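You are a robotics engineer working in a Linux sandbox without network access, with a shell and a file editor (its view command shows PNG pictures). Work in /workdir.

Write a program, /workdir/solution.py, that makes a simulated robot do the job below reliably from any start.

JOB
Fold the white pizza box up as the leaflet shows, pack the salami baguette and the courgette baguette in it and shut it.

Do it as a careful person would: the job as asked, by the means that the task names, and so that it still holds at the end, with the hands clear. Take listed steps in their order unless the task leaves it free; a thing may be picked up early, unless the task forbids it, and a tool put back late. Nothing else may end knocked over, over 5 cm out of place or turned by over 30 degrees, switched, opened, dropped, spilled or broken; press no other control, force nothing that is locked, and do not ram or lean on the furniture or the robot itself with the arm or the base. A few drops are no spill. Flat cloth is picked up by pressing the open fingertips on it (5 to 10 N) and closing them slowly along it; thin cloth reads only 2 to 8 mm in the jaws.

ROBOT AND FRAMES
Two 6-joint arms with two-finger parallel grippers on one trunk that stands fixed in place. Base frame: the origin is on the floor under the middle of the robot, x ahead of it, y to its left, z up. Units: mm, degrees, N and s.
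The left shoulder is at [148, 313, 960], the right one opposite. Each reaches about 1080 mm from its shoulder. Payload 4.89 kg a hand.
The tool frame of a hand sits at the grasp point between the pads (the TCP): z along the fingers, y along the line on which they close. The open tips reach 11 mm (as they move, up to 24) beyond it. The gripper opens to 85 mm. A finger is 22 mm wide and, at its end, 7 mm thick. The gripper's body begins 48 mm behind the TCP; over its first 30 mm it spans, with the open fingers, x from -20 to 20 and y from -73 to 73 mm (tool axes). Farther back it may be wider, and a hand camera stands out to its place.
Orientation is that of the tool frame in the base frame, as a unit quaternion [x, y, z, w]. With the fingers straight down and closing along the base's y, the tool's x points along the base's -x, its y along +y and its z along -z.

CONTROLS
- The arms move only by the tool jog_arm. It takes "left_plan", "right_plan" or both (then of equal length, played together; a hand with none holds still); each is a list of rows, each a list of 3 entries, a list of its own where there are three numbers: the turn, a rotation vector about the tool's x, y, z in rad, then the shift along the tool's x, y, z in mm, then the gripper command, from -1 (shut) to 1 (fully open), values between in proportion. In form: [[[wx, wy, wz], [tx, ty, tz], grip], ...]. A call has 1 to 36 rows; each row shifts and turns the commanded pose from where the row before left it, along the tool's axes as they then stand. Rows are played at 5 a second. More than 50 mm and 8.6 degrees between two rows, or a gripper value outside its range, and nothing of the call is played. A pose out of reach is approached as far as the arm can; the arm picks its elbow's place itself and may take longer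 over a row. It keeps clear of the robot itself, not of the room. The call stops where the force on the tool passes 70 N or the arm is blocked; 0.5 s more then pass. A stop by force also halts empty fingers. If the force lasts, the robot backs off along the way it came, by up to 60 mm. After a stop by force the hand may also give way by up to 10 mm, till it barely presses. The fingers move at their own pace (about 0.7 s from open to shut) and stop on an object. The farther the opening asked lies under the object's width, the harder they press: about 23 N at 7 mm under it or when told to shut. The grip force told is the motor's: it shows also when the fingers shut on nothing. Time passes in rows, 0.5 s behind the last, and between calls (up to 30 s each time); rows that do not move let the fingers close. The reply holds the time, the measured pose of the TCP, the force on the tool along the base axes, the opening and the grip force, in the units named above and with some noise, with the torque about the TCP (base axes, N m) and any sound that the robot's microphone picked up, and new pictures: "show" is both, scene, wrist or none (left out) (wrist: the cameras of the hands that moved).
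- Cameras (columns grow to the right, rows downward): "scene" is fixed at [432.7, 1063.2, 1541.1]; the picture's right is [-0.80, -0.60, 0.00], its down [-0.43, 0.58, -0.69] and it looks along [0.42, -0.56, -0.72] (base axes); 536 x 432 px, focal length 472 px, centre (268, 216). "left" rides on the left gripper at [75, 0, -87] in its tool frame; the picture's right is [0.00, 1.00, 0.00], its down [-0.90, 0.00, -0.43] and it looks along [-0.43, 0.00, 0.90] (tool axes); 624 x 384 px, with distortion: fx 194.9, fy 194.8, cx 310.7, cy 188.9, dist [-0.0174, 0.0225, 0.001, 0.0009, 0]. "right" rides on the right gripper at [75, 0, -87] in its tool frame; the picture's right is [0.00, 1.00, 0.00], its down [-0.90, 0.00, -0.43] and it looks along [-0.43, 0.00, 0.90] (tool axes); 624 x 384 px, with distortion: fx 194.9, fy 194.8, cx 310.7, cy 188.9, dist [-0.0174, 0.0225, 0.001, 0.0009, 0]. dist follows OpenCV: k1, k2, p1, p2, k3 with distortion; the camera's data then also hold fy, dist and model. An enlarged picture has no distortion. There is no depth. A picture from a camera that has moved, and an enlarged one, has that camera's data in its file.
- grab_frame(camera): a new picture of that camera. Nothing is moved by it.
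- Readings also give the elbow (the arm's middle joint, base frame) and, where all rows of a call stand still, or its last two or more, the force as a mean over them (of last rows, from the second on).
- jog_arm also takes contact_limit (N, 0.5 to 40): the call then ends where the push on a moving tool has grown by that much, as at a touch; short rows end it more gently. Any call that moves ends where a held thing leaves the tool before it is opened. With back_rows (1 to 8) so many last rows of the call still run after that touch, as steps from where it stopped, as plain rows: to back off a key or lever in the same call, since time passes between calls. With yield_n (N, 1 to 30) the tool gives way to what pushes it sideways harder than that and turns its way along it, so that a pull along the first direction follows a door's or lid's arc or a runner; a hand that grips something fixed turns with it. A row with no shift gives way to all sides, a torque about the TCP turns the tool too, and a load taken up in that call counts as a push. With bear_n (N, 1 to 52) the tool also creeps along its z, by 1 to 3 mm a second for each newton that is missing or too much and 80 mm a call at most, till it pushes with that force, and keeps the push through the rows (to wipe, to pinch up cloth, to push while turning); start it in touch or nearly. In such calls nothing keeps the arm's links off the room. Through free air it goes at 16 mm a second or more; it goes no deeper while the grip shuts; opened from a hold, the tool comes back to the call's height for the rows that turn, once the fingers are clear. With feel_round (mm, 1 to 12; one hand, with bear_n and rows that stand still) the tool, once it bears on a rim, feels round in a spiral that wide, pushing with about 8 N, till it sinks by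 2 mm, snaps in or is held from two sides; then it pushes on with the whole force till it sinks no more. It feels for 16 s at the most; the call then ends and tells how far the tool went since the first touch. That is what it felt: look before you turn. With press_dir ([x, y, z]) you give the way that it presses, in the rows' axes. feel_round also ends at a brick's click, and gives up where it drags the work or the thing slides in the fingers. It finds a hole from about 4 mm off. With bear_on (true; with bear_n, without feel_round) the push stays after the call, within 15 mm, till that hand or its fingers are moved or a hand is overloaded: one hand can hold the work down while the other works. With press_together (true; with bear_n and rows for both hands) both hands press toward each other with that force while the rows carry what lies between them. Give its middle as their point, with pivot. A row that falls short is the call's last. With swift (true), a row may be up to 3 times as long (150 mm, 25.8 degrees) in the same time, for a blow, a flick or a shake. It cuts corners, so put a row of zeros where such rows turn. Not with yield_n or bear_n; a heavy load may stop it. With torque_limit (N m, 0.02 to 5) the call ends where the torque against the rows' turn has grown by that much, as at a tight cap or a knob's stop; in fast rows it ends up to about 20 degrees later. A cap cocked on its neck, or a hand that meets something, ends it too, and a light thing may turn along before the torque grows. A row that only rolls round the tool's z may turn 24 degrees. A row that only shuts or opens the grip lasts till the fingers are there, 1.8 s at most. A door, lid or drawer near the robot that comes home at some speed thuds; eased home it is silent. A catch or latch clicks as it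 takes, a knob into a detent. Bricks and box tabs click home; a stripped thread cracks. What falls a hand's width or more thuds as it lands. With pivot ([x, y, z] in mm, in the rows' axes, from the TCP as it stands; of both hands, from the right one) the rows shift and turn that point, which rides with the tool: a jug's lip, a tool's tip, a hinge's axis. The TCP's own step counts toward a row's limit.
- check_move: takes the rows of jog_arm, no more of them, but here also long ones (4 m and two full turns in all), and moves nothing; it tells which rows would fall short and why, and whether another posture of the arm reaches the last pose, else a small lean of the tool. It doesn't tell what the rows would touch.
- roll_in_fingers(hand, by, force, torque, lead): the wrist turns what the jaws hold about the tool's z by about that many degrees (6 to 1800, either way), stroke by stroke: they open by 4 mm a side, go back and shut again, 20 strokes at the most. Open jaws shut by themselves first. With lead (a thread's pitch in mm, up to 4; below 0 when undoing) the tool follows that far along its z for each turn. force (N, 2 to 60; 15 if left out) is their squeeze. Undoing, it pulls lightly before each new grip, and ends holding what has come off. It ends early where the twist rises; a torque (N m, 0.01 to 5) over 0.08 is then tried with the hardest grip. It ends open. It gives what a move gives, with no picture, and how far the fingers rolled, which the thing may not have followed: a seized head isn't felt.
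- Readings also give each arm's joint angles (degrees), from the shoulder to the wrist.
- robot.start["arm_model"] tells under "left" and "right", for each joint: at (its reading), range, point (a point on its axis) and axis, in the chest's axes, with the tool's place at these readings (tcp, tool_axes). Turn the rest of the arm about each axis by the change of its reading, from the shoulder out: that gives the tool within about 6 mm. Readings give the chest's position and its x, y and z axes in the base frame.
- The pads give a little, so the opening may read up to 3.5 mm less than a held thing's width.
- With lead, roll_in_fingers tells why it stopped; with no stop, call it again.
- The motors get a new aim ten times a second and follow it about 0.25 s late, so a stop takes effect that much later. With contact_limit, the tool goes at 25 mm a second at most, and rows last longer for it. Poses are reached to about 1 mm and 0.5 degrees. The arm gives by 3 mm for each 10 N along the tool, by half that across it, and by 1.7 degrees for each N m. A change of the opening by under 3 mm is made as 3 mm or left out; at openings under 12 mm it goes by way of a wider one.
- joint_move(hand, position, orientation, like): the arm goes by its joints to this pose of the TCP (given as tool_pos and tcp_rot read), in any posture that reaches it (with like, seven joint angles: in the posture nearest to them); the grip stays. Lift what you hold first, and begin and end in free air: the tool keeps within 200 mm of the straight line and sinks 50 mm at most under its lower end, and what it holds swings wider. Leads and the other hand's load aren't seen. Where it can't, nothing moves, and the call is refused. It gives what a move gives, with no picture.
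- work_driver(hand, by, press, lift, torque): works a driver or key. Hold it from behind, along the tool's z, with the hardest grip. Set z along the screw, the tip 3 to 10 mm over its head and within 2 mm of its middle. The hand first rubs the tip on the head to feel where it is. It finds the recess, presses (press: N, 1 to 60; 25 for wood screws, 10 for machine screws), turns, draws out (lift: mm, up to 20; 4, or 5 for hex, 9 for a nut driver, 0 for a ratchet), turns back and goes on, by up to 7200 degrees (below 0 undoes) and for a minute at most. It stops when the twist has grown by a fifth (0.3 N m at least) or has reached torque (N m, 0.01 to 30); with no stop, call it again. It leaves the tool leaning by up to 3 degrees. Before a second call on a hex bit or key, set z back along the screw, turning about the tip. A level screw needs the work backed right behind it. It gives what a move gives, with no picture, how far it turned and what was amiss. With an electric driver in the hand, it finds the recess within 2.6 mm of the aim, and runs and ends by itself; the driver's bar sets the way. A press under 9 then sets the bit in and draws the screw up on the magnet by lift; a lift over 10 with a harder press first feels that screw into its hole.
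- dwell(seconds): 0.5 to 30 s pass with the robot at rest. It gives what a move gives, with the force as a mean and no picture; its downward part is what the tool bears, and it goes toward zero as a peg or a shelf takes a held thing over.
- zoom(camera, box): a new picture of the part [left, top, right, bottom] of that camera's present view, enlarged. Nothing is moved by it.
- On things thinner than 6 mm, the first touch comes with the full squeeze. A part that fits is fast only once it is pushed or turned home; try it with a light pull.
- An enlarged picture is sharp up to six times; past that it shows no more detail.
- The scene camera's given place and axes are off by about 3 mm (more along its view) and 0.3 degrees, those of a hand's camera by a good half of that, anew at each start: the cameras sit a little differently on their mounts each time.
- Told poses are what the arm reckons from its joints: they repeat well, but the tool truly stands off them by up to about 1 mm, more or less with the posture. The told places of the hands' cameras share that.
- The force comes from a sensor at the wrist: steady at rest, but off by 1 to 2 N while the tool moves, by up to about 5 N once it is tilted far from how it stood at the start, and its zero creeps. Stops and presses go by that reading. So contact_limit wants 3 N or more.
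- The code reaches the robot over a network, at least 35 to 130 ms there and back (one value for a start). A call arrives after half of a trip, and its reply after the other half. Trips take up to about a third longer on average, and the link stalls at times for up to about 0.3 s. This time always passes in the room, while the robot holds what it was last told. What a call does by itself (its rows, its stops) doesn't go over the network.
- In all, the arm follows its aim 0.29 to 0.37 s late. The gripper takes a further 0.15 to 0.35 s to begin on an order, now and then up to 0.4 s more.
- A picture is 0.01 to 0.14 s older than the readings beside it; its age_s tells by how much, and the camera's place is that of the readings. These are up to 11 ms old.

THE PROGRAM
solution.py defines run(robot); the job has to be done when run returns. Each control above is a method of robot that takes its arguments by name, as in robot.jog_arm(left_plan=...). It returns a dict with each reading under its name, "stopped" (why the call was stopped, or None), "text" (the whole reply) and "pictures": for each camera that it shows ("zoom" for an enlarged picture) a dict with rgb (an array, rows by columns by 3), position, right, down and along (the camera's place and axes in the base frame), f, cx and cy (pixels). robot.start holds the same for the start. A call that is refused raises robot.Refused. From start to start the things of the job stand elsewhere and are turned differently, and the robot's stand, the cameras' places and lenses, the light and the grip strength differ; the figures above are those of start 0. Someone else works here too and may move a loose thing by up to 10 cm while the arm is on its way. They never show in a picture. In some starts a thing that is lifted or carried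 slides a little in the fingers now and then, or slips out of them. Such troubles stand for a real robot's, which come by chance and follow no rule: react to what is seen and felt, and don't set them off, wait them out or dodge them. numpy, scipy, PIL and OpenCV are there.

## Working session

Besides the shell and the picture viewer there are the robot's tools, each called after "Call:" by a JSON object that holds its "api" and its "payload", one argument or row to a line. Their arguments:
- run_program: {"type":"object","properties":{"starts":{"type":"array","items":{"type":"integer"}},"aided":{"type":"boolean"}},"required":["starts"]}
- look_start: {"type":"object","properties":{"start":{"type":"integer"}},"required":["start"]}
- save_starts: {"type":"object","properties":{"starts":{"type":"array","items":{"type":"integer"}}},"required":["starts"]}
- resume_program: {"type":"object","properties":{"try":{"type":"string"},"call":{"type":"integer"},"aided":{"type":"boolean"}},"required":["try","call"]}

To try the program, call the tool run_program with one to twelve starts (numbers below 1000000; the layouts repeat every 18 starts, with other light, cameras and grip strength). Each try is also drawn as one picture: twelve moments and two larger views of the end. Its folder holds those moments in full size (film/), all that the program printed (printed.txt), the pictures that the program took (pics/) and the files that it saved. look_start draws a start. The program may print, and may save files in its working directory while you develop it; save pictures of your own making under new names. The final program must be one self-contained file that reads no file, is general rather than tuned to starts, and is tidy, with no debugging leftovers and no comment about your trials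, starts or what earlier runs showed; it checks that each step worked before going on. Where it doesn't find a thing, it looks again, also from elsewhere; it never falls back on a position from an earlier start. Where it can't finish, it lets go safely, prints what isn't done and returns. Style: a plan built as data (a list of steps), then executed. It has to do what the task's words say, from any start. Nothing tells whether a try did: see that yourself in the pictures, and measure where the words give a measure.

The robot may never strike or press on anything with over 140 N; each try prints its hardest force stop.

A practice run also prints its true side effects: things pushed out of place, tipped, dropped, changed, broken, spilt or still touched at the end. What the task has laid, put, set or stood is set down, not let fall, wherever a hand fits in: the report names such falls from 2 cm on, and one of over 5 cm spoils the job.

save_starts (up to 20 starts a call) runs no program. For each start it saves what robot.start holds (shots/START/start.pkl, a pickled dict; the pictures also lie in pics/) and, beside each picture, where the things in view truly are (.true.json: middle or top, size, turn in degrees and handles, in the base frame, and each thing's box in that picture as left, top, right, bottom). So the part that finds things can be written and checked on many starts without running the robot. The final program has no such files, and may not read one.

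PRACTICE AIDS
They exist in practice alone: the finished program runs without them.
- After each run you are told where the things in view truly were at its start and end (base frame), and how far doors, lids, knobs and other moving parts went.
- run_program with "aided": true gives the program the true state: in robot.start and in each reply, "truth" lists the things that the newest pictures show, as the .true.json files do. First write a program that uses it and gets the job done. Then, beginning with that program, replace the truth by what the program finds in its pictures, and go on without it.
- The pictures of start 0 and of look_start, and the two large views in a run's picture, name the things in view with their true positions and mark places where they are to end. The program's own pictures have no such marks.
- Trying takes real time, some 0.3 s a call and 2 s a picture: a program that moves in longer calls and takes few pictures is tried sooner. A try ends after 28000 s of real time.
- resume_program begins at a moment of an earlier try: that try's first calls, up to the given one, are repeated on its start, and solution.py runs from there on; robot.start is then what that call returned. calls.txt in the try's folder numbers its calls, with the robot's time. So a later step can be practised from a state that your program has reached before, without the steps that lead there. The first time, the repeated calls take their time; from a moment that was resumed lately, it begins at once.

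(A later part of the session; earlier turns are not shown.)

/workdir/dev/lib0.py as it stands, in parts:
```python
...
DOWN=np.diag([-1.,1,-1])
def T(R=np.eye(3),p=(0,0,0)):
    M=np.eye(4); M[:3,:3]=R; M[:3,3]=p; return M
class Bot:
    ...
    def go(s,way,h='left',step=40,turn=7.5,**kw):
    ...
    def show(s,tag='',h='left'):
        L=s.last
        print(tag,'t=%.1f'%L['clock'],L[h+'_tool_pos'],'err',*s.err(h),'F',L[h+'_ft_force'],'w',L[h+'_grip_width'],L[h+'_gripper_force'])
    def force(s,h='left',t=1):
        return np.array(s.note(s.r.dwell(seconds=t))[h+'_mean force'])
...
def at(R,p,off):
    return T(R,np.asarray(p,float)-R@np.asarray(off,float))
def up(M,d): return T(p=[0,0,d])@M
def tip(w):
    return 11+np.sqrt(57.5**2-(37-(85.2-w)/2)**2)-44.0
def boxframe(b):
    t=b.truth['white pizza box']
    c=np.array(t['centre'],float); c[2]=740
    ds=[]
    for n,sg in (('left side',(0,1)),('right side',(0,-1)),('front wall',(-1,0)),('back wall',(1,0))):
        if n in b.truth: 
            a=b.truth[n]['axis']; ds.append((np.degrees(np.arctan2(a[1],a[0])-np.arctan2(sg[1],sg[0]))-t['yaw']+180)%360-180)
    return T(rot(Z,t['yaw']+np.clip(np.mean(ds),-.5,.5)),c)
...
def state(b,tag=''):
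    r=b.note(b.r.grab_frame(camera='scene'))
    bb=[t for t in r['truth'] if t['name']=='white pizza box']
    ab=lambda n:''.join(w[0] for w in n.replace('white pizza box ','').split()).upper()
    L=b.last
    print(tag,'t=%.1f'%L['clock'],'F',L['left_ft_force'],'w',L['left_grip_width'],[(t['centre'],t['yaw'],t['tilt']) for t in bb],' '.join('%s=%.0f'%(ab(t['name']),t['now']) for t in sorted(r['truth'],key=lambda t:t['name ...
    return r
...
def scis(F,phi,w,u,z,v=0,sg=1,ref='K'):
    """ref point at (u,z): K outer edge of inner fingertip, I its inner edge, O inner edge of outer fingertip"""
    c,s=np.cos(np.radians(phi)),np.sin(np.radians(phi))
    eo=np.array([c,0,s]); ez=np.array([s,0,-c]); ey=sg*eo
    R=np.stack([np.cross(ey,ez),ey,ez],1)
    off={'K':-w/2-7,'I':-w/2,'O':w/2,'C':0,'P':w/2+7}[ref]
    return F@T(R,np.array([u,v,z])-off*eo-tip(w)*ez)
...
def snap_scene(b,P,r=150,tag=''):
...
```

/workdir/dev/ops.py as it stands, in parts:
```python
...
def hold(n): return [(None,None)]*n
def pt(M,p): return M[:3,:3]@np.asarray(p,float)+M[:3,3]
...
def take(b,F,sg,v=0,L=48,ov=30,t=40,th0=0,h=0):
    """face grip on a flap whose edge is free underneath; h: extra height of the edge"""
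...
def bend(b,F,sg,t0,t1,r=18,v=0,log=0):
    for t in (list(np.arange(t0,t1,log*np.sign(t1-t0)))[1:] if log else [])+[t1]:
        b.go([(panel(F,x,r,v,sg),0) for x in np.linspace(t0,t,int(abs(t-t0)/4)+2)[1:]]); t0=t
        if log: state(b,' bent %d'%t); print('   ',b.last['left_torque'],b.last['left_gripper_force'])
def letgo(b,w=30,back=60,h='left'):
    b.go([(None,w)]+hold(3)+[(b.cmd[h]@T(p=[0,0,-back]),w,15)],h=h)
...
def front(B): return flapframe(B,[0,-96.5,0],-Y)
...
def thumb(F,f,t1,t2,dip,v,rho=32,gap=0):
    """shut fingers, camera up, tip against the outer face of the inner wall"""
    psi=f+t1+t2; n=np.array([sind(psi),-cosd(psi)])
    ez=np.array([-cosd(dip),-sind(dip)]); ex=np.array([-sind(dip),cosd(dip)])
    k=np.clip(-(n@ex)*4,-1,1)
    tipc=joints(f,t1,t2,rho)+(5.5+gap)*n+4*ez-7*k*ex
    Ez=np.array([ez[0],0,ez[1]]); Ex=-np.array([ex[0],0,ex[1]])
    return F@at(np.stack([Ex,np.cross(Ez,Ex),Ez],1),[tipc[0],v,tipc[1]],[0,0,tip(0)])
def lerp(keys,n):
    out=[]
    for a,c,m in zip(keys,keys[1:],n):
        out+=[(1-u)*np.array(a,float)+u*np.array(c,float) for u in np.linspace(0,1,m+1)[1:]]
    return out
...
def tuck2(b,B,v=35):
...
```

Call:
{"api": "resume_program", "payload": {
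  "try": "025_start15",
  "call": 140,
  "aided": true
}}

```text
start 15: the program ran to its end; ended at 529 s after 53 calls; force stops 0; side effects: none; picture: runs/026_start15/film.png
truly, at the start (base frame, mm): white pizza box middle [757.0, 511.0, 741.0], turned -10.0 degrees; salami baguette middle [891.0, 214.0, 763.0], turned 115.0 degrees; white pizza box inside top [757.0, 513.0, 743.0], turned -10.0 degrees; courgette baguette middle [804.0, 182.0, 763.0], turned 107.0 degrees; white pizza box left side middle [643.0, 531.0, 741.0], turned to 0.0 degrees (shut 90.0, open 0.0); white pizza box left front ear middle [622.0, 411.0, 741.0], turned to -0.0 degrees (shut 90.0, open 0.0); white pizza box left back ear middle [664.0, 650.0, 741.0], turned to 0.0 degrees (shut 90.0, open 0.0); white pizza box front wall middle [736.0, 392.0, 741.0], turned to -0.0 degrees (shut 90.0, open 0.0); white pizza box back wall middle [778.0, 630.0, 741.0], turned to -0.0 degrees (shut 90.0, open 0.0); white pizza box wall top middle [731.0, 365.0, 741.0], turned to -0.0 degrees (shut 90.0, open 0.0); white pizza box left lid wing middle [694.0, 766.0, 741.0], turned to 0.0 degrees (shut 90.0, open 0.0); white pizza box inner wall middle [727.0, 339.0, 741.0], turned to 0.0 degrees (shut 90.0, open 0.0); white pizza box lid middle [798.0, 744.0, 741.0], turned to 0.0 degrees (shut 90.0, open 0.0)
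truly, at the end (base frame, mm): white pizza box middle [683.0, 564.0, 742.0], turned -29.0 degrees; salami baguette middle [891.0, 214.0, 763.0], turned 115.0 degrees; courgette baguette middle [804.0, 182.0, 763.0], turned 107.0 degrees; white pizza box wall top middle [616.0, 445.0, 774.0], turned to 32.8 degrees (shut 90.0, open 0.0); white pizza box inner wall middle [618.0, 449.0, 800.0], turned to 31.4 degrees (shut 90.0, open 0.0); white pizza box front wall middle [626.0, 463.0, 756.0], turned to 37.5 degrees (shut 90.0, open 0.0); white pizza box right front ear middle [692.0, 452.0, 767.0], turned to 90.1 degrees (shut 90.0, open 0.0); white pizza box left front ear middle [582.0, 514.0, 767.0], turned to 90.4 degrees (shut 90.0, open 0.0); white pizza box right side middle [763.0, 518.0, 766.0], turned to 87.7 degrees (shut 90.0, open 0.0); white pizza box left side middle [602.0, 609.0, 766.0], turned to 87.9 degrees (shut 90.0, open 0.0); white pizza box right back ear middle [786.0, 613.0, 767.0], turned to 90.3 degrees (shut 90.0, open 0.0); white pizza box left back ear middle [672.0, 677.0, 766.0], turned to 90.4 degrees (shut 90.0, open 0.0); white pizza box back wall middle [742.0, 669.0, 742.0], turned to -0.1 degrees (shut 90.0, open 0.0); serving board middle [848.0, 198.0, 746.0], turned 110.0 degrees; white pizza box lid middle [799.0, 769.0, 741.0], turned to 0.1 degrees (shut 90.0, open 0.0); white pizza box right lid wing middle [893.0, 720.0, 742.0], turned to 0.1 degrees (shut 90.0, open 0.0)
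truly, parts that move: white pizza box left side turns from 90 (shut) to 0 (open) degrees: 0 at the start, 0 to 88.4 on the way, 87.9 at the end; white pizza box left front ear turns from 90 (shut) to 0 (open) degrees: -0 at the start, -13.2 to 152.1 on the way, 90.4 at the end; white pizza box left back ear turns from 90 (shut) to 0 (open) degrees: 0 at the start, -13.2 to 151.9 on the way, 90.4 at the end; white pizza box front wall turns from 90 (shut) to 0 (open) degrees: -0 at the start, -0.3 to 88.6 on the way, 37.5 at the end; white pizza box back wall turns from 90 (shut) to 0 (open) degrees: -0 at the start, -0.5 to 0.2 on the way, -0.1 at the end; white pizza box wall top turns from 90 (shut) to 0 (open) degrees: -0 at the start, -0.4 to 66 on the way, 32.8 at the end; white pizza box left lid wing turns from 90 (shut) to 0 (open) degrees: 0 at the start, 0 to 1.1 on the way, 1.1 at the end; white pizza box inner wall turns from 90 (shut) to 0 (open) degrees: 0 at the start, -0.6 to 128.3 on the way, 31.4 at the end
[0.1, 0.8, -1.0] w 29.9 [([661.0, 527.0, 742.0], -30.0, 0)] IW=75 LBE=90 LFE=90 LS=88 RBE=90 RFE=90 RS=88
press t=471.2 [683.8, 536.2, 765.2] err [-0.2, -0.7, 5.5] [-0.1, 0.1, 0.0] F [-2.5, 0.2, 12.5] w 40.7 2.6
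FW up t=487.1 F [-0.7, 0.7, 12.2] w 40.5 [([662.0, 527.0, 741.0], -30.0, 0)] FW=89 IW=74 LBE=90 LFE=90 LS=88 RBE=90 RFE=90 RS=88
FW back t=489.6 F [-0.8, 0.6, 12.6] w 40.5 [([662.0, 527.0, 741.0], -30.0, 0)] FW=50 IW=74 LBE=90 LFE=90 LS=88 RBE=90 RFE=90 RS=88
(75, 6, 80, 15) t=496.1 F [-0.4, 0.8, 12.2] w 40.5 [([662.0, 527.0, 741.0], -30.0, 0)] FW=69 IW=88 LBE=90 LFE=90 LS=88 RBE=90 RFE=90 RS=88 WT=3
 t=496.1 [563.6, 468.3, 822.8] err [-0.3, -0.1, 0.9] [-0.2, -0.3, 0.0] F [-2.6, -1.3, 0.3] w 0.0 28.9
(90, 8, 85, 26) t=498.7 F [-0.6, 0.5, 12.5] w 40.5 [([662.0, 527.0, 741.0], -30.0, 0)] FW=74 IW=100 LBE=90 LFE=90 LS=88 RBE=90 RFE=90 RS=88 WT=5
 t=498.7 [574.2, 485.6, 815.6] err [-0.0, -0.8, 0.7] [-0.2, -0.2, -0.3] F [-2.5, -0.8, 0.9] w 0.0 28.7
handover t=504.1 [645.2, 429.3, 809.6] err [-0.6, -1.0, 0.6] [0.1, -0.0, -0.1] F [-0.5, -0.5, 2.5] w 49.2 0.3
handover t=504.1 F [-0.5, -0.5, 2.5] w 49.2 [([671.0, 543.0, 742.0], -30.0, 0)] FW=33 IW=97 LBE=90 LFE=90 LS=88 RBE=90 RFE=90 RS=88 WT=4
right off t=508.2 F [-0.1, -0.7, 1.6] w 49.2 [([671.0, 544.0, 742.0], -30.0, 0)] FW=33 IW=95 LBE=90 LFE=90 LS=88 RBE=90 RFE=90 RS=88 WT=4
tuck 205 t=511.2 F [0.8, 0.9, -0.2] w 33.1 [([680.0, 561.0, 742.0], -29.0, 0)] FW=39 IW=75 LBE=90 LFE=90 LS=88 RBE=90 RFE=90 RS=88 WT=2
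tuck 230 t=514.0 F [1.1, 1.0, 0.1] w 25.3 [([681.0, 564.0, 742.0], -29.0, 0)] FW=40 IW=75 LBE=90 LFE=90 LS=88 RBE=90 RFE=90 RS=88 WT=2
tuck 250 t=516.9 F [0.7, 0.4, -0.1] w 18.4 [([681.0, 564.0, 742.0], -29.0, 0)] FW=38 IW=69 LBE=90 LFE=90 LS=88 RBE=90 RFE=90 RS=88 WT=1
tuck 270 t=520.5 F [1.5, 1.0, 9.3] w 13.1 [([681.0, 562.0, 742.0], -29.0, 0)] FW=37 IW=54 LBE=90 LFE=90 LS=88 RBE=90 RFE=90 RS=88 WT=13
shut t=522.9 F [-1.4, 2.7, 10.7] w 12.9 [([681.0, 562.0, 742.0], -29.0, 0)] FW=37 IW=53 LBE=90 LFE=90 LS=88 RBE=90 RFE=90 RS=88 WT=13
 t=522.9 [645.1, 428.5, 788.9] err [0.4, 0.1, 4.8] [-1.0, -0.1, -0.3] F [-1.4, 2.7, 10.7] w 12.9 39.0
down t=524.9 F [-3.9, -2.9, 15.0] w 9.2 [([682.0, 563.0, 742.0], -29.0, 0)] FW=23 IW=11 LBE=90 LFE=90 LS=88 RBE=90 RFE=90 RS=88 WT=66
 t=524.9 [644.6, 426.7, 780.8] err [-0.1, -1.7, 6.7] [-0.9, -0.1, -0.2] F [-3.9, -2.9, 15.0] w 9.2 39.1
open t=528.9 F [1.4, 0.9, 0.0] w 40.0 [([683.0, 564.0, 742.0], -29.0, 0)] FW=38 IW=31 LBE=90 LFE=90 LS=88 RBE=90 RFE=90 RS=88 WT=33
```

```bash
cd /workdir; head -30 runs/026_start15/printed.txt; ls runs/026_start15
```

```text
start t=436.4 F [0.3, 0.4, -0.7] w 14.0 [([660.0, 526.0, 742.0], -30.0, 0)] FW=1 LBE=91 LFE=91 LS=88 RBE=90 RFE=90 RS=88
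gripped t=448.1 F [0.0, 0.5, 3.7] w 3.2 [([662.0, 528.0, 742.0], -30.0, 0)] IW=25 LBE=90 LFE=90 LS=88 RBE=90 RFE=90 RS=88 WT=14
top t=459.8 F [1.3, 1.9, 5.9] w 2.8 [([659.0, 525.0, 742.0], -30.0, 0)] IW=128 LBE=90 LFE=90 LS=88 RBE=90 RFE=90 RS=88 WT=7
precreased t=467.4 F [0.1, 0.8, -1.0] w 29.9 [([661.0, 527.0, 742.0], -30.0, 0)] IW=75 LBE=90 LFE=90 LS=88 RBE=90 RFE=90 RS=88
press t=471.2 [683.8, 536.2, 765.2] err [-0.2, -0.7, 5.5] [-0.1, 0.1, 0.0] F [-2.5, 0.2, 12.5] w 40.7 2.6
FW up t=487.1 F [-0.7, 0.7, 12.2] w 40.5 [([662.0, 527.0, 741.0], -30.0, 0)] FW=89 IW=74 LBE=90 LFE=90 LS=88 RBE=90 RFE=90 RS=88
FW back t=489.6 F [-0.8, 0.6, 12.6] w 40.5 [([662.0, 527.0, 741.0], -30.0, 0)] FW=50 IW=74 LBE=90 LFE=90 LS=88 RBE=90 RFE=90 RS=88
(75, 6, 80, 15) t=496.1 F [-0.4, 0.8, 12.2] w 40.5 [([662.0, 527.0, 741.0], -30.0, 0)] FW=69 IW=88 LBE=90 LFE=90 LS=88 RBE=90 RFE=90 RS=88 WT=3
 t=496.1 [563.6, 468.3, 822.8] err [-0.3, -0.1, 0.9] [-0.2, -0.3, 0.0] F [-2.6, -1.3, 0.3] w 0.0 28.9
(90, 8, 85, 26) t=498.7 F [-0.6, 0.5, 12.5] w 40.5 [([662.0, 527.0, 741.0], -30.0, 0)] FW=74 IW=100 LBE=90 LFE=90 LS=88 RBE=90 RFE=90 RS=88 WT=5
 t=498.7 [574.2, 485.6, 815.6] err [-0.0, -0.8, 0.7] [-0.2, -0.2, -0.3] F [-2.5, -0.8, 0.9] w 0.0 28.7
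handover t=504.1 [645.2, 429.3, 809.6] err [-0.6, -1.0, 0.6] [0.1, -0.0, -0.1] F [-0.5, -0.5, 2.5] w 49.2 0.3
handover t=504.1 F [-0.5, -0.5, 2.5] w 49.2 [([671.0, 543.0, 742.0], -30.0, 0)] FW=33 IW=97 LBE=90 LFE=90 LS=88 RBE=90 RFE=90 RS=88 WT=4
right off t=508.2 F [-0.1, -0.7, 1.6] w 49.2 [([671.0, 544.0, 742.0], -30.0, 0)] FW=33 IW=95 LBE=90 LFE=90 LS=88 RBE=90 RFE=90 RS=88 WT=4
tuck 205 t=511.2 F [0.8, 0.9, -0.2] w 33.1 [([680.0, 561.0, 742.0], -29.0, 0)] FW=39 IW=75 LBE=90 LFE=90 LS=88 RBE=90 RFE=90 RS=88 WT=2
tuck 230 t=514.0 F [1.1, 1.0, 0.1] w 25.3 [([681.0, 564.0, 742.0], -29.0, 0)] FW=40 IW=75 LBE=90 LFE=90 LS=88 RBE=90 RFE=90 RS=88 WT=2
tuck 250 t=516.9 F [0.7, 0.4, -0.1] w 18.4 [([681.0, 564.0, 742.0], -29.0, 0)] FW=38 IW=69 LBE=90 LFE=90 LS=88 RBE=90 RFE=90 RS=88 WT=1
tuck 270 t=520.5 F [1.5, 1.0, 9.3] w 13.1 [([681.0, 562.0, 742.0], -29.0, 0)] FW=37 IW=54 LBE=90 LFE=90 LS=88 RBE=90 RFE=90 RS=88 WT=13
shut t=522.9 F [-1.4, 2.7, 10.7] w 12.9 [([681.0, 562.0, 742.0], -29.0, 0)] FW=37 IW=53 LBE=90 LFE=90 LS=88 RBE=90 RFE=90 RS=88 WT=13
 t=522.9 [645.1, 428.5, 788.9] err [0.4, 0.1, 4.8] [-1.0, -0.1, -0.3] F [-1.4, 2.7, 10.7] w 12.9 39.0
down t=524.9 F [-3.9, -2.9, 15.0] w 9.2 [([682.0, 563.0, 742.0], -29.0, 0)] FW=23 IW=11 LBE=90 LFE=90 LS=88 RBE=90 RFE=90 RS=88 WT=66
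 t=524.9 [644.6, 426.7, 780.8] err [-0.1, -1.7, 6.7] [-0.9, -0.1, -0.2] F [-3.9, -2.9, 15.0] w 9.2 39.1
open t=528.9 F [1.4, 0.9, 0.0] w 40.0 [([683.0, 564.0, 742.0], -29.0, 0)] FW=38 IW=31 LBE=90 LFE=90 LS=88 RBE=90 RFE=90 RS=88 WT=33
calls.txt
film
film.png
pics
printed.txt
shots.png
solution.py
```

View /workdir/runs/026_start15/shots.png

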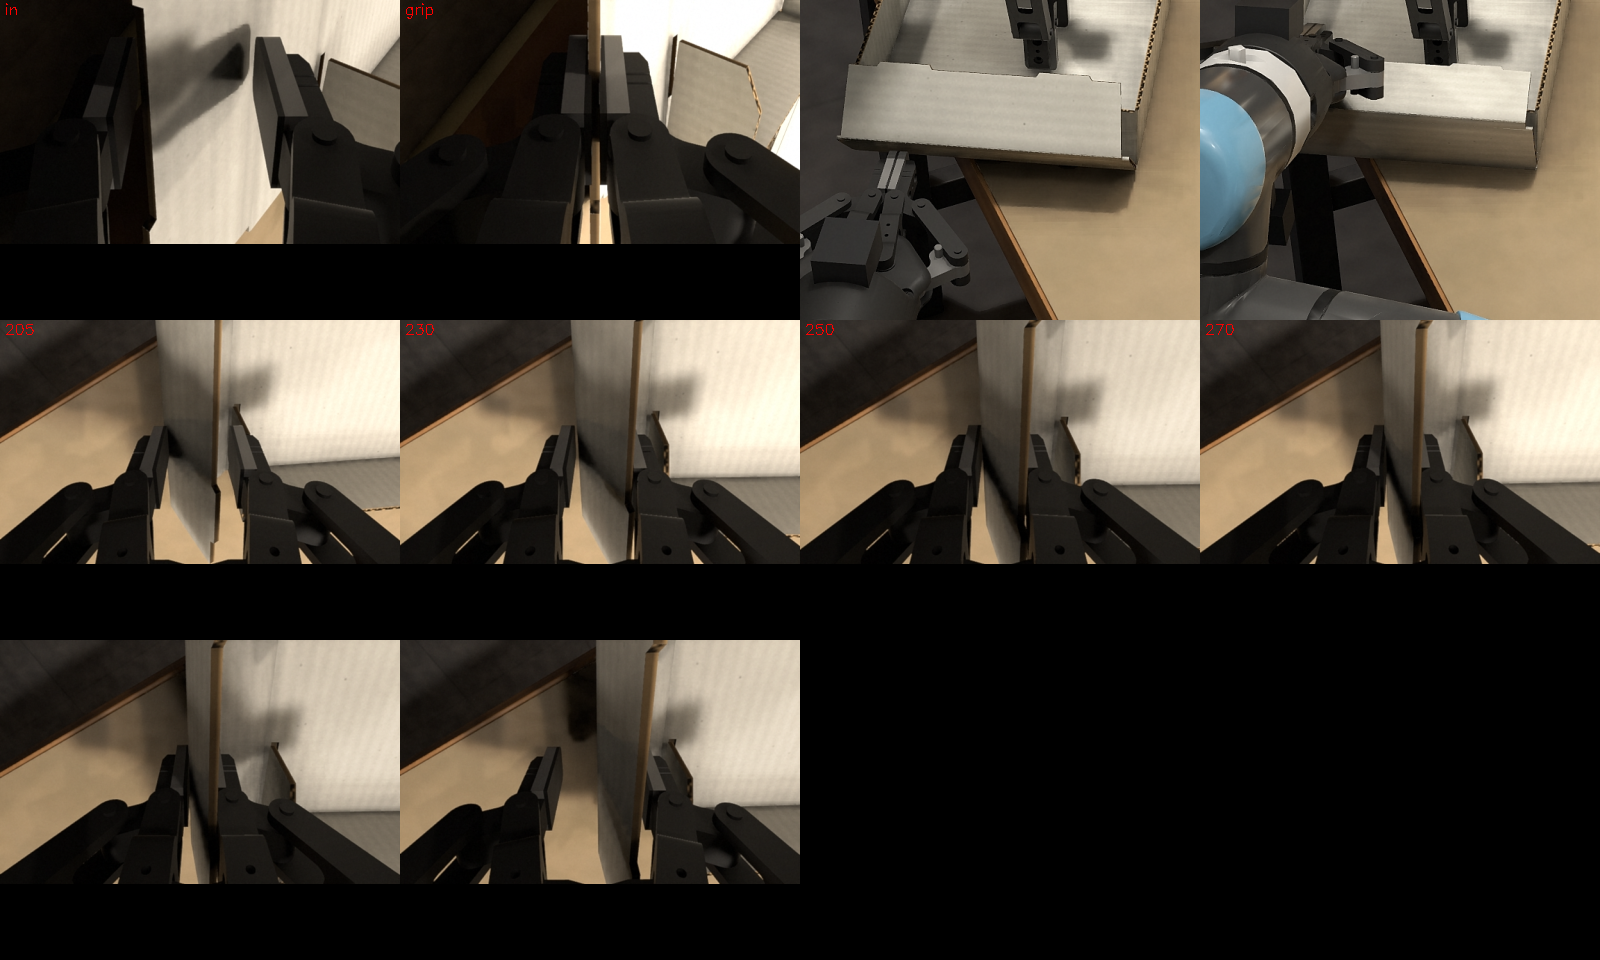

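View /tmp/leaf.png

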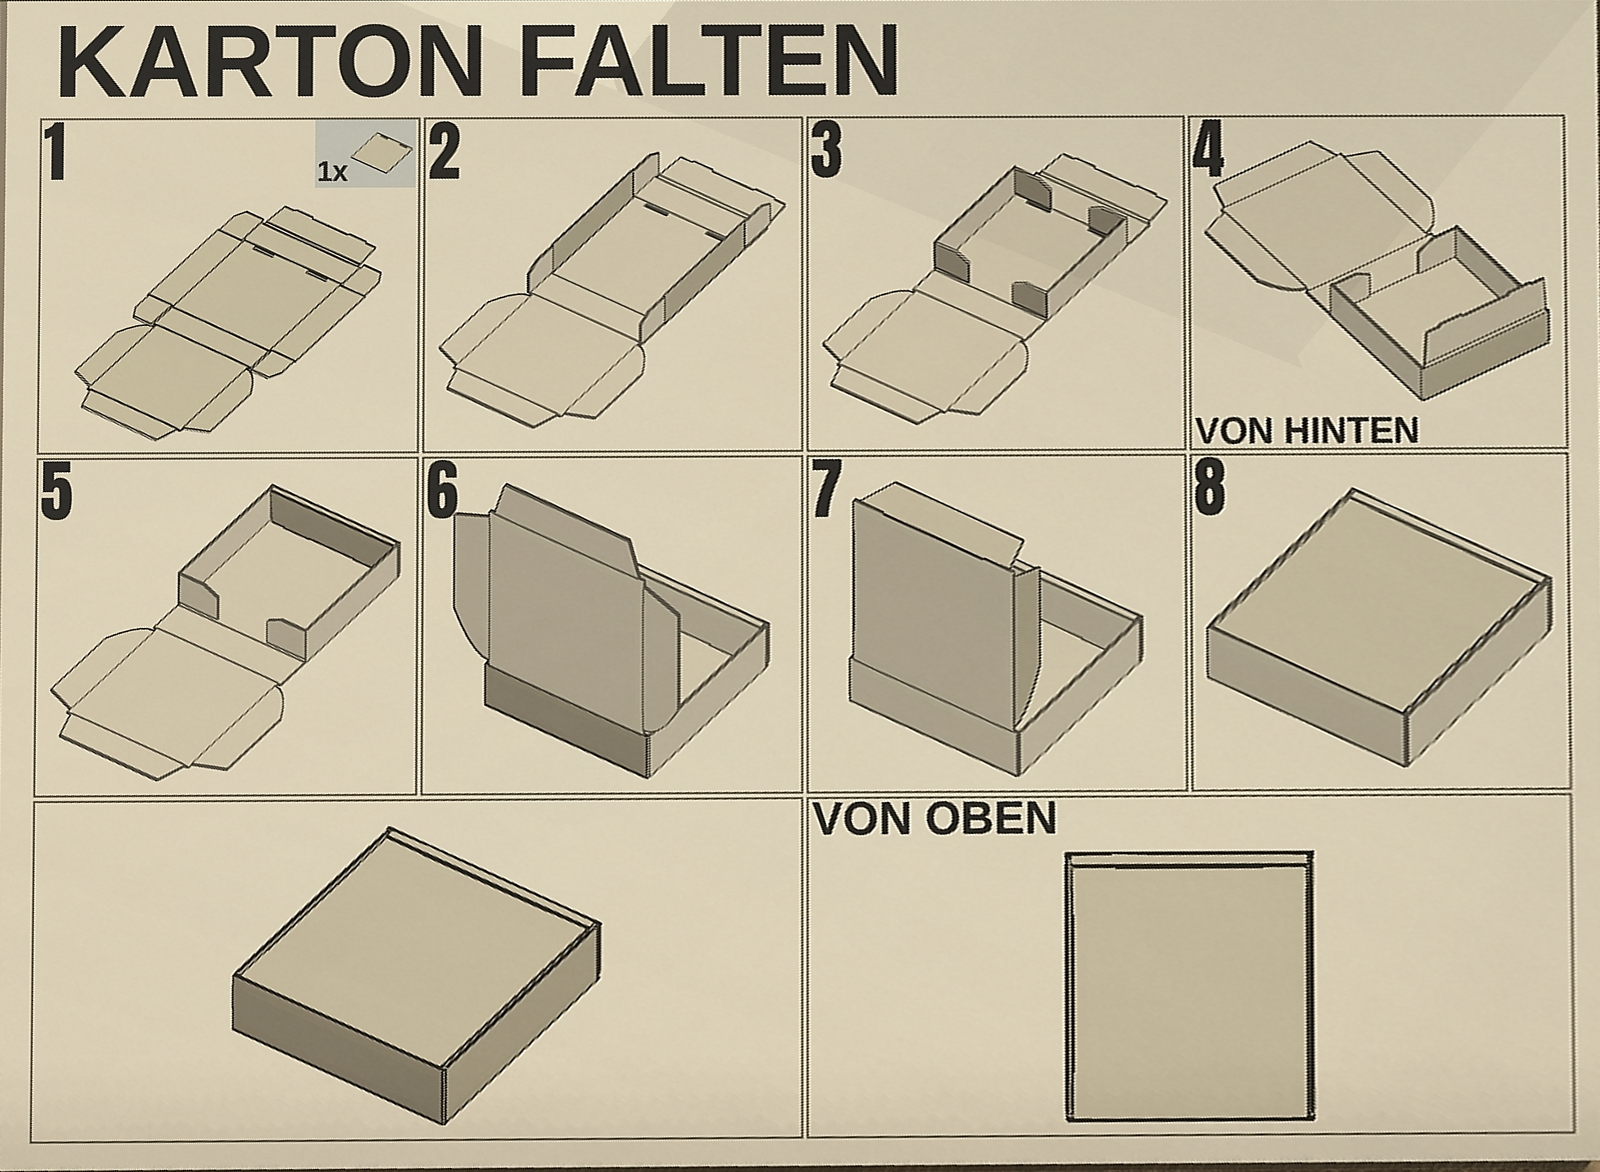

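```bash
cd /workdir; cat >> dev/ops.py <<'EOF'
def precrease2(b,B,top=92):
    V=b.cmd['right']
    b.go([(None,30)]+hold(3)+[(V@T(p=[0,0,-60]),30,15),(V@T(p=[0,0,-170]),0)],h='right')
    F2=front(B)@T(p=[54.5,0,0]); v=0
    b.go([(up(b.cmd['left'],60),None)])
    take(b,F2,-1,v,L=47.2,ov=26,t=40)
    bend(b,F2,-1,40,top,r=21,v=v); b.force(t=3); state(b,'top')
    bend(b,F2,-1,top,50,r=21,v=v); letgo(b); state(b,'precreased')
def roll3(b,B):
    F=front(B)
    R=B[:3,:3]@DOWN
    P=at(R,pt(B,[15,20,3]),[0,0,tip(40)])
    b.go([(up(b.cmd['left'],60),40),(up(P,110),40),(up(P,4),40),(up(P,-6),40,3)]); b.show('press')
    v=-55
    K=[(0,0,48,0),(25,6,60,0),(55,8,68,0),(90,10,76,15),(90,13,82,26)]
    S=thumb(F,*K[0],v,gap=6)
    b.go([(S@T(p=[0,0,-60]),0),(S,0,15)],h='right')
    for a,c,n in zip(K,K[1:],(8,8,10,4)):
        b.go([(thumb(F,*k,v),0) for k in lerp([a,c],[n])],h='right'); state(b,str(c)); b.show('','right')
    snap_scene(b,F[:3,3],130)
    b.go([(up(P,100),40,20)]); state(b,'left off')
    w=48; v=35
    M=scis(F,-12,w,-34,59,v,-1,'I')
    b.go([(up(M,50),w),(M,w,10),(up(M,-5),w,3)]); b.show('handover'); state(b,'handover')
    b.go([(up(b.cmd['right'],10)@T(p=[0,0,-10]),0,5),(up(b.cmd['right'],10)@T(p=[0,0,-150]),0,20)],h='right'); state(b,'right off')
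EOF
cat > dev/e19.py <<'EOF'
def run(robot):
    b=Bot(robot); state(b,'start')
    precrease2(b,boxframe(b))
    B=boxframe(b)
    roll3(b,B)
    tuck2(b,B)
EOF
cat dev/lib0.py dev/ops.py dev/e19.py > solution.py; tail -22 runs/025_start15/printed.txt | cut -c1-220
```

```text
press t=439.6 [683.1, 536.3, 765.2] err [0.1, 0.4, 5.5] [-0.1, -0.1, -0.5] F [-3.5, 0.4, 13.0] w 40.7 2.4
(45, 5, 5, 0) t=448.9 F [-2.5, 0.4, 12.6] w 40.5 [([660.0, 526.0, 741.0], -30.0, 0)] FW=45 IW=5 LBE=91 LFE=91 LS=88 RBE=90 RFE=90 RS=88 WT=6
 t=448.9 [523.4, 398.1, 797.0] err [-0.4, -1.2, 0.5] [-0.2, -0.0, -0.1] F [-3.0, -1.3, -2.3] w 0.0 28.5
(90, 5, 5, 10) t=452.3 F [-2.4, 0.5, 12.4] w 40.5 [([660.0, 526.0, 741.0], -30.0, 0)] FW=89 IW=5 LBE=91 LFE=91 LS=88 RBE=90 RFE=90 RS=88 WT=6
 t=452.3 [553.6, 452.4, 833.0] err [-1.1, -0.7, 1.0] [-0.2, -0.5, -0.3] F [-3.8, -1.3, -1.2] w 0.0 28.9
(90, 40, 12, 20) t=454.5 F [0.1, 2.2, 11.5] w 40.7 [([661.0, 528.0, 741.0], -31.0, 0)] FW=91 IW=12 LBE=91 LFE=93 LS=88 RBE=90 RFE=93 RS=88 WT=31
 t=454.5 [567.9, 476.0, 834.6] err [-1.1, -2.0, 2.6] [-0.1, -0.2, -0.2] F [-4.8, -4.7, 1.1] w 0.0 28.7
(90, 76, 14, 26) t=456.9 F [0.3, 2.0, 11.8] w 40.7 [([662.0, 528.0, 741.0], -31.0, 0)] FW=91 IW=12 LBE=91 LFE=93 LS=88 RBE=90 RFE=93 RS=88 WT=70
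 t=456.9 [575.6, 488.9, 816.1] err [-0.3, -1.1, 4.5] [-0.2, -0.5, 0.1] F [-2.5, -1.6, 3.3] w 0.0 29.3
handover t=462.3 [647.1, 432.7, 807.7] err [0.3, -0.1, 1.2] [-0.2, 0.1, -0.5] F [0.1, 0.9, 3.2] w 50.4 0.8
handover t=462.3 F [0.1, 0.9, 3.2] w 50.4 [([662.0, 528.0, 742.0], -31.0, 0)] FW=90 IW=9 LBE=90 LFE=93 LS=88 RBE=90 RFE=93 RS=88 WT=79
right off t=465.5 F [-0.1, 0.9, 3.0] w 49.9 [([662.0, 528.0, 742.0], -31.0, 0)] FW=90 IW=9 LBE=90 LFE=93 LS=88 RBE=90 RFE=93 RS=88 WT=80
tuck 205 t=468.1 F [0.0, 0.3, 4.9] w 38.9 [([662.0, 528.0, 741.0], -31.0, 0)] FW=90 IW=13 LBE=90 LFE=91 LS=90 RBE=90 RFE=92 RS=90 WT=98
STOPPED stopped in row 7 (left hand): the held thing left the tool; the commanded pose is now the 
tuck 230 t=472.0 F [0.4, 2.2, 5.9] w 30.8 [([661.0, 527.0, 741.0], -31.0, 0)] FW=90 IW=37 LBE=90 LFE=90 LS=90 RBE=90 RFE=90 RS=90 WT=98
tuck 255 t=475.6 F [2.9, 3.8, 11.3] w 20.0 [([660.0, 527.0, 742.0], -30.0, 0)] FW=90 IW=60 LBE=90 LFE=90 LS=90 RBE=90 RFE=90 RS=90 WT=98
tuck 270 t=478.6 F [2.0, 5.2, 13.0] w 18.9 [([659.0, 525.0, 741.0], -30.0, 0)] FW=89 IW=68 LBE=90 LFE=90 LS=90 RBE=90 RFE=90 RS=90 WT=93
shut t=480.9 F [2.1, 4.0, 13.6] w 18.4 [([658.0, 524.0, 741.0], -30.0, 0)] FW=89 IW=70 LBE=90 LFE=90 LS=90 RBE=90 RFE=90 RS=90 WT=92
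 t=480.9 [645.3, 428.8, 786.5] err [1.4, 1.0, 5.1] [-1.1, -0.3, -0.1] F [2.1, 4.0, 13.6] w 18.4 37.2
down t=482.5 F [-2.1, 3.4, 27.1] w 18.4 [([658.0, 524.0, 741.0], -30.0, 0)] FW=89 IW=71 LBE=90 LFE=90 LS=90 RBE=90 RFE=90 RS=90 WT=91
 t=482.5 [645.2, 428.7, 786.5] err [1.3, 0.9, 11.1] [-1.1, -0.3, -0.1] F [-2.1, 3.4, 27.1] w 18.4 37.2
open t=486.3 F [0.8, 1.4, 1.0] w 40.0 [([658.0, 523.0, 742.0], -30.0, 0)] FW=87 IW=56 LBE=90 LFE=89 LS=90 RBE=90 RFE=89 RS=90 WT=83
```

Call:
{"api": "resume_program", "payload": {
  "try": "025_start15",
  "call": 140,
  "aided": true
}}

```text
start 15: the program ran to its end; ended at 510 s after 51 calls; force stops 0; side effects: snack box inner is still touched; picture: runs/027_start15/film.png
truly, at the start (base frame, mm): white pizza box middle [757.0, 511.0, 741.0], turned -10.0 degrees; salami baguette middle [891.0, 214.0, 763.0], turned 115.0 degrees; white pizza box inside top [757.0, 513.0, 743.0], turned -10.0 degrees; courgette baguette middle [804.0, 182.0, 763.0], turned 107.0 degrees; white pizza box left side middle [643.0, 531.0, 741.0], turned to 0.0 degrees (shut 90.0, open 0.0); white pizza box left front ear middle [622.0, 411.0, 741.0], turned to -0.0 degrees (shut 90.0, open 0.0); white pizza box left back ear middle [664.0, 650.0, 741.0], turned to 0.0 degrees (shut 90.0, open 0.0); white pizza box front wall middle [736.0, 392.0, 741.0], turned to -0.0 degrees (shut 90.0, open 0.0); white pizza box back wall middle [778.0, 630.0, 741.0], turned to -0.0 degrees (shut 90.0, open 0.0); white pizza box wall top middle [731.0, 365.0, 741.0], turned to -0.0 degrees (shut 90.0, open 0.0); white pizza box left lid wing middle [694.0, 766.0, 741.0], turned to 0.0 degrees (shut 90.0, open 0.0); white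 pizza box inner wall middle [727.0, 339.0, 741.0], turned to 0.0 degrees (shut 90.0, open 0.0); white pizza box lid middle [798.0, 744.0, 741.0], turned to 0.0 degrees (shut 90.0, open 0.0)
truly, at the end (base frame, mm): white pizza box middle [660.0, 525.0, 742.0], turned -30.0 degrees; salami baguette middle [891.0, 214.0, 763.0], turned 115.0 degrees; white pizza box inside top [660.0, 526.0, 743.0], turned -30.0 degrees; courgette baguette middle [804.0, 182.0, 763.0], turned 107.0 degrees; white pizza box wall top middle [611.0, 439.0, 792.0], turned to 38.8 degrees (shut 90.0, open 0.0); white pizza box right front ear middle [667.0, 412.0, 765.0], turned to 89.4 degrees (shut 90.0, open 0.0); white pizza box inner wall middle [620.0, 455.0, 778.0], turned to 102.5 degrees (shut 90.0, open 0.0); white pizza box front wall middle [611.0, 439.0, 766.0], turned to 85.2 degrees (shut 90.0, open 0.0); white pizza box left front ear middle [559.0, 474.0, 765.0], turned to 89.4 degrees (shut 90.0, open 0.0); white pizza box right side middle [739.0, 479.0, 766.0], turned to 90.1 degrees (shut 90.0, open 0.0); white pizza box left side middle [580.0, 570.0, 766.0], turned to 90.2 degrees (shut 90.0, open 0.0); white pizza box right back ear middle [762.0, 574.0, 765.0], turned to 90.2 degrees (shut 90.0, open 0.0); white pizza box left back ear middle [650.0, 637.0, 765.0], turned to 90.3 degrees (shut 90.0, open 0.0); white pizza box back wall middle [719.0, 629.0, 742.0], turned to -0.0 degrees (shut 90.0, open 0.0); serving board middle [848.0, 198.0, 746.0], turned 110.0 degrees; white pizza box lid middle [776.0, 730.0, 741.0], turned to 0.0 degrees (shut 90.0, open 0.0)
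truly, parts that move: white pizza box left side turns from 90 (shut) to 0 (open) degrees: 0 at the start, 0 to 90.9 on the way, 90.2 at the end; white pizza box left front ear turns from 90 (shut) to 0 (open) degrees: -0 at the start, -0 to 90.7 on the way, 89.4 at the end; white pizza box left back ear turns from 90 (shut) to 0 (open) degrees: 0 at the start, 0 to 90.6 on the way, 90.3 at the end; white pizza box front wall turns from 90 (shut) to 0 (open) degrees: -0 at the start, -0.1 to 90.7 on the way, 85.2 at the end; white pizza box back wall turns from 90 (shut) to 0 (open) degrees: -0 at the start, -1.9 to -0 on the way, -0 at the end; white pizza box wall top turns from 90 (shut) to 0 (open) degrees: -0 at the start, -0.3 to 58.2 on the way, 38.8 at the end; white pizza box left lid wing turns from 90 (shut) to 0 (open) degrees: 0 at the start, 0 to 1.1 on the way, 1.1 at the end; white pizza box inner wall turns from 90 (shut) to 0 (open) degrees: 0 at the start, -0.5 to 137.7 on the way, 102.5 at the end
, 1.0] [-0.2, -0.1, -0.0] F [-4.6, -2.0, -1.9] w 0.0 28.6
(55, 8, 68, 0) t=475.1 F [-0.9, 0.8, 10.8] w 40.5 [([662.0, 529.0, 741.0], -30.0, 0)] FW=41 IW=80 LBE=90 LFE=90 LS=88 RBE=90 RFE=90 RS=88 WT=11
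 t=475.1 [547.9, 441.5, 822.4] err [-0.5, -0.9, 1.0] [-0.2, -0.2, -0.1] F [-4.3, -2.9, 0.2] w 0.0 28.9
(90, 10, 76, 15) t=478.1 F [-0.9, 0.8, 10.5] w 40.5 [([662.0, 529.0, 741.0], -30.0, 0)] FW=76 IW=86 LBE=90 LFE=90 LS=88 RBE=90 RFE=90 RS=88 WT=11
 t=478.1 [572.1, 484.3, 817.3] err [-0.6, -0.4, 1.7] [-0.0, -0.6, -0.2] F [-3.4, -1.2, 1.9] w 0.0 28.7
(90, 13, 82, 26) t=479.8 F [-0.6, 1.0, 10.5] w 40.5 [([662.0, 529.0, 741.0], -30.0, 0)] FW=75 IW=94 LBE=90 LFE=90 LS=88 RBE=90 RFE=90 RS=88 WT=11
 t=479.8 [573.8, 486.8, 815.4] err [-0.8, -1.2, 1.7] [-0.2, -0.4, -0.2] F [-2.2, -1.0, 1.8] w 0.0 29.0
left off t=482.4 F [0.8, 0.8, -0.7] w 40.0 [([662.0, 529.0, 742.0], -30.0, 0)] FW=75 IW=94 LBE=90 LFE=90 LS=88 RBE=90 RFE=90 RS=88 WT=11
handover t=485.5 [645.7, 432.3, 810.8] err [-0.6, 0.2, 0.8] [-0.5, -0.2, -0.2] F [0.0, 0.0, 0.7] w 48.8 0.5
handover t=485.5 F [0.0, 0.0, 0.7] w 48.8 [([662.0, 530.0, 741.0], -30.0, 0)] FW=74 IW=96 LBE=90 LFE=90 LS=88 RBE=90 RFE=90 RS=88 WT=10
right off t=488.7 F [-0.1, -0.3, 1.3] w 48.8 [([662.0, 530.0, 741.0], -30.0, 0)] FW=74 IW=96 LBE=90 LFE=90 LS=88 RBE=90 RFE=90 RS=88 WT=10
tuck 205 t=491.7 F [0.0, -0.3, 2.7] w 34.0 [([666.0, 537.0, 741.0], -30.0, 0)] FW=79 IW=110 LBE=90 LFE=90 LS=88 RBE=90 RFE=90 RS=88 WT=10
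tuck 230 t=495.1 F [0.4, 7.9, 16.0] w 28.3 [([665.0, 535.0, 741.0], -30.0, 0)] FW=83 IW=124 LBE=90 LFE=89 LS=90 RBE=90 RFE=89 RS=90 WT=5
tuck 250 t=497.9 F [2.2, 4.7, 14.8] w 15.6 [([663.0, 532.0, 741.0], -30.0, 0)] FW=91 IW=138 LBE=90 LFE=90 LS=90 RBE=90 RFE=90 RS=90 WT=17
tuck 270 t=500.8 F [4.2, 5.0, 16.3] w 14.0 [([662.0, 529.0, 744.0], -30.0, 2)] BW=-2 FW=91 IW=133 LBE=90 LFE=90 LS=90 L=-1 RBE=90 RFE=90 RS=90 WT=31
shut t=503.2 F [1.3, 2.5, 10.9] w 10.3 [([662.0, 528.0, 743.0], -30.0, 1)] BW=-1 FW=91 IW=126 LBE=90 LFE=90 LS=91 L=-1 RBE=90 RFE=90 RS=91 WT=50
 t=503.2 [645.9, 430.3, 789.8] err [1.2, 0.9, 5.7] [-0.5, -0.2, -0.2] F [1.3, 2.5, 10.9] w 10.3 38.2
down t=505.4 F [-3.0, 1.4, 31.6] w 9.2 [([662.0, 528.0, 742.0], -30.0, 0)] FW=91 IW=121 LBE=90 LFE=90 LS=91 RBE=90 RFE=90 RS=91 WT=58
 t=505.4 [645.8, 430.0, 788.6] err [1.1, 0.6, 14.5] [-0.4, -0.2, -0.2] F [-3.0, 1.4, 31.6] w 9.2 38.7
open t=509.3 F [0.9, 1.1, 0.9] w 40.0 [([660.0, 525.0, 742.0], -30.0, 0)] FW=85 IW=102 LBE=90 LFE=89 LS=90 RBE=90 RFE=89 RS=90 WT=39
```

```bash
cd /workdir; head -14 runs/027_start15/printed.txt | cut -c1-200
```

```text
start t=436.4 F [0.3, 0.4, -0.7] w 14.0 [([660.0, 526.0, 742.0], -30.0, 0)] FW=1 LBE=91 LFE=91 LS=88 RBE=90 RFE=90 RS=88
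gripped t=448.0 F [0.5, 1.3, 3.4] w 3.2 [([661.0, 528.0, 742.0], -30.0, 0)] IW=24 LBE=90 LFE=90 LS=88 RBE=90 RFE=90 RS=88 WT=14
top t=455.8 F [1.9, 0.6, 5.0] w 2.8 [([661.0, 527.0, 742.0], -30.0, 0)] IW=82 LBE=90 LFE=90 LS=88 RBE=90 RFE=90 RS=88 WT=10
precreased t=462.0 F [0.3, 0.2, -0.5] w 29.9 [([661.0, 528.0, 742.0], -30.0, 0)] IW=45 LBE=90 LFE=90 LS=88 RBE=90 RFE=90 RS=88 WT=1
press t=466.1 [684.1, 538.7, 765.4] err [0.1, 0.8, 5.7] [-0.2, 0.1, -0.2] F [-2.7, 0.4, 11.0] w 40.5 2.0
(25, 6, 60, 0) t=472.6 F [-1.5, 0.8, 10.8] w 40.5 [([662.0, 529.0, 741.0], -30.0, 0)] FW=16 IW=68 LBE=90 LFE=90 LS=88 RBE=90 RFE=90 RS=88 WT=9
 t=472.6 [527.9, 406.7, 798.7] err [-0.3, -0.7, 1.0] [-0.2, -0.1, -0.0] F [-4.6, -2.0, -1.9] w 0.0 28.6
(55, 8, 68, 0) t=475.1 F [-0.9, 0.8, 10.8] w 40.5 [([662.0, 529.0, 741.0], -30.0, 0)] FW=41 IW=80 LBE=90 LFE=90 LS=88 RBE=90 RFE=90 RS=88 WT=11
 t=475.1 [547.9, 441.5, 822.4] err [-0.5, -0.9, 1.0] [-0.2, -0.2, -0.1] F [-4.3, -2.9, 0.2] w 0.0 28.9
(90, 10, 76, 15) t=478.1 F [-0.9, 0.8, 10.5] w 40.5 [([662.0, 529.0, 741.0], -30.0, 0)] FW=76 IW=86 LBE=90 LFE=90 LS=88 RBE=90 RFE=90 RS=88 WT=11
 t=478.1 [572.1, 484.3, 817.3] err [-0.6, -0.4, 1.7] [-0.0, -0.6, -0.2] F [-3.4, -1.2, 1.9] w 0.0 28.7
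(90, 13, 82, 26) t=479.8 F [-0.6, 1.0, 10.5] w 40.5 [([662.0, 529.0, 741.0], -30.0, 0)] FW=75 IW=94 LBE=90 LFE=90 LS=88 RBE=90 RFE=90 RS=88 WT=11
 t=479.8 [573.8, 486.8, 815.4] err [-0.8, -1.2, 1.7] [-0.2, -0.4, -0.2] F [-2.2, -1.0, 1.8] w 0.0 29.0
left off t=482.4 F [0.8, 0.8, -0.7] w 40.0 [([662.0, 529.0, 742.0], -30.0, 0)] FW=75 IW=94 LBE=90 LFE=90 LS=88 RBE=90 RFE=90 RS=88 WT=11
```

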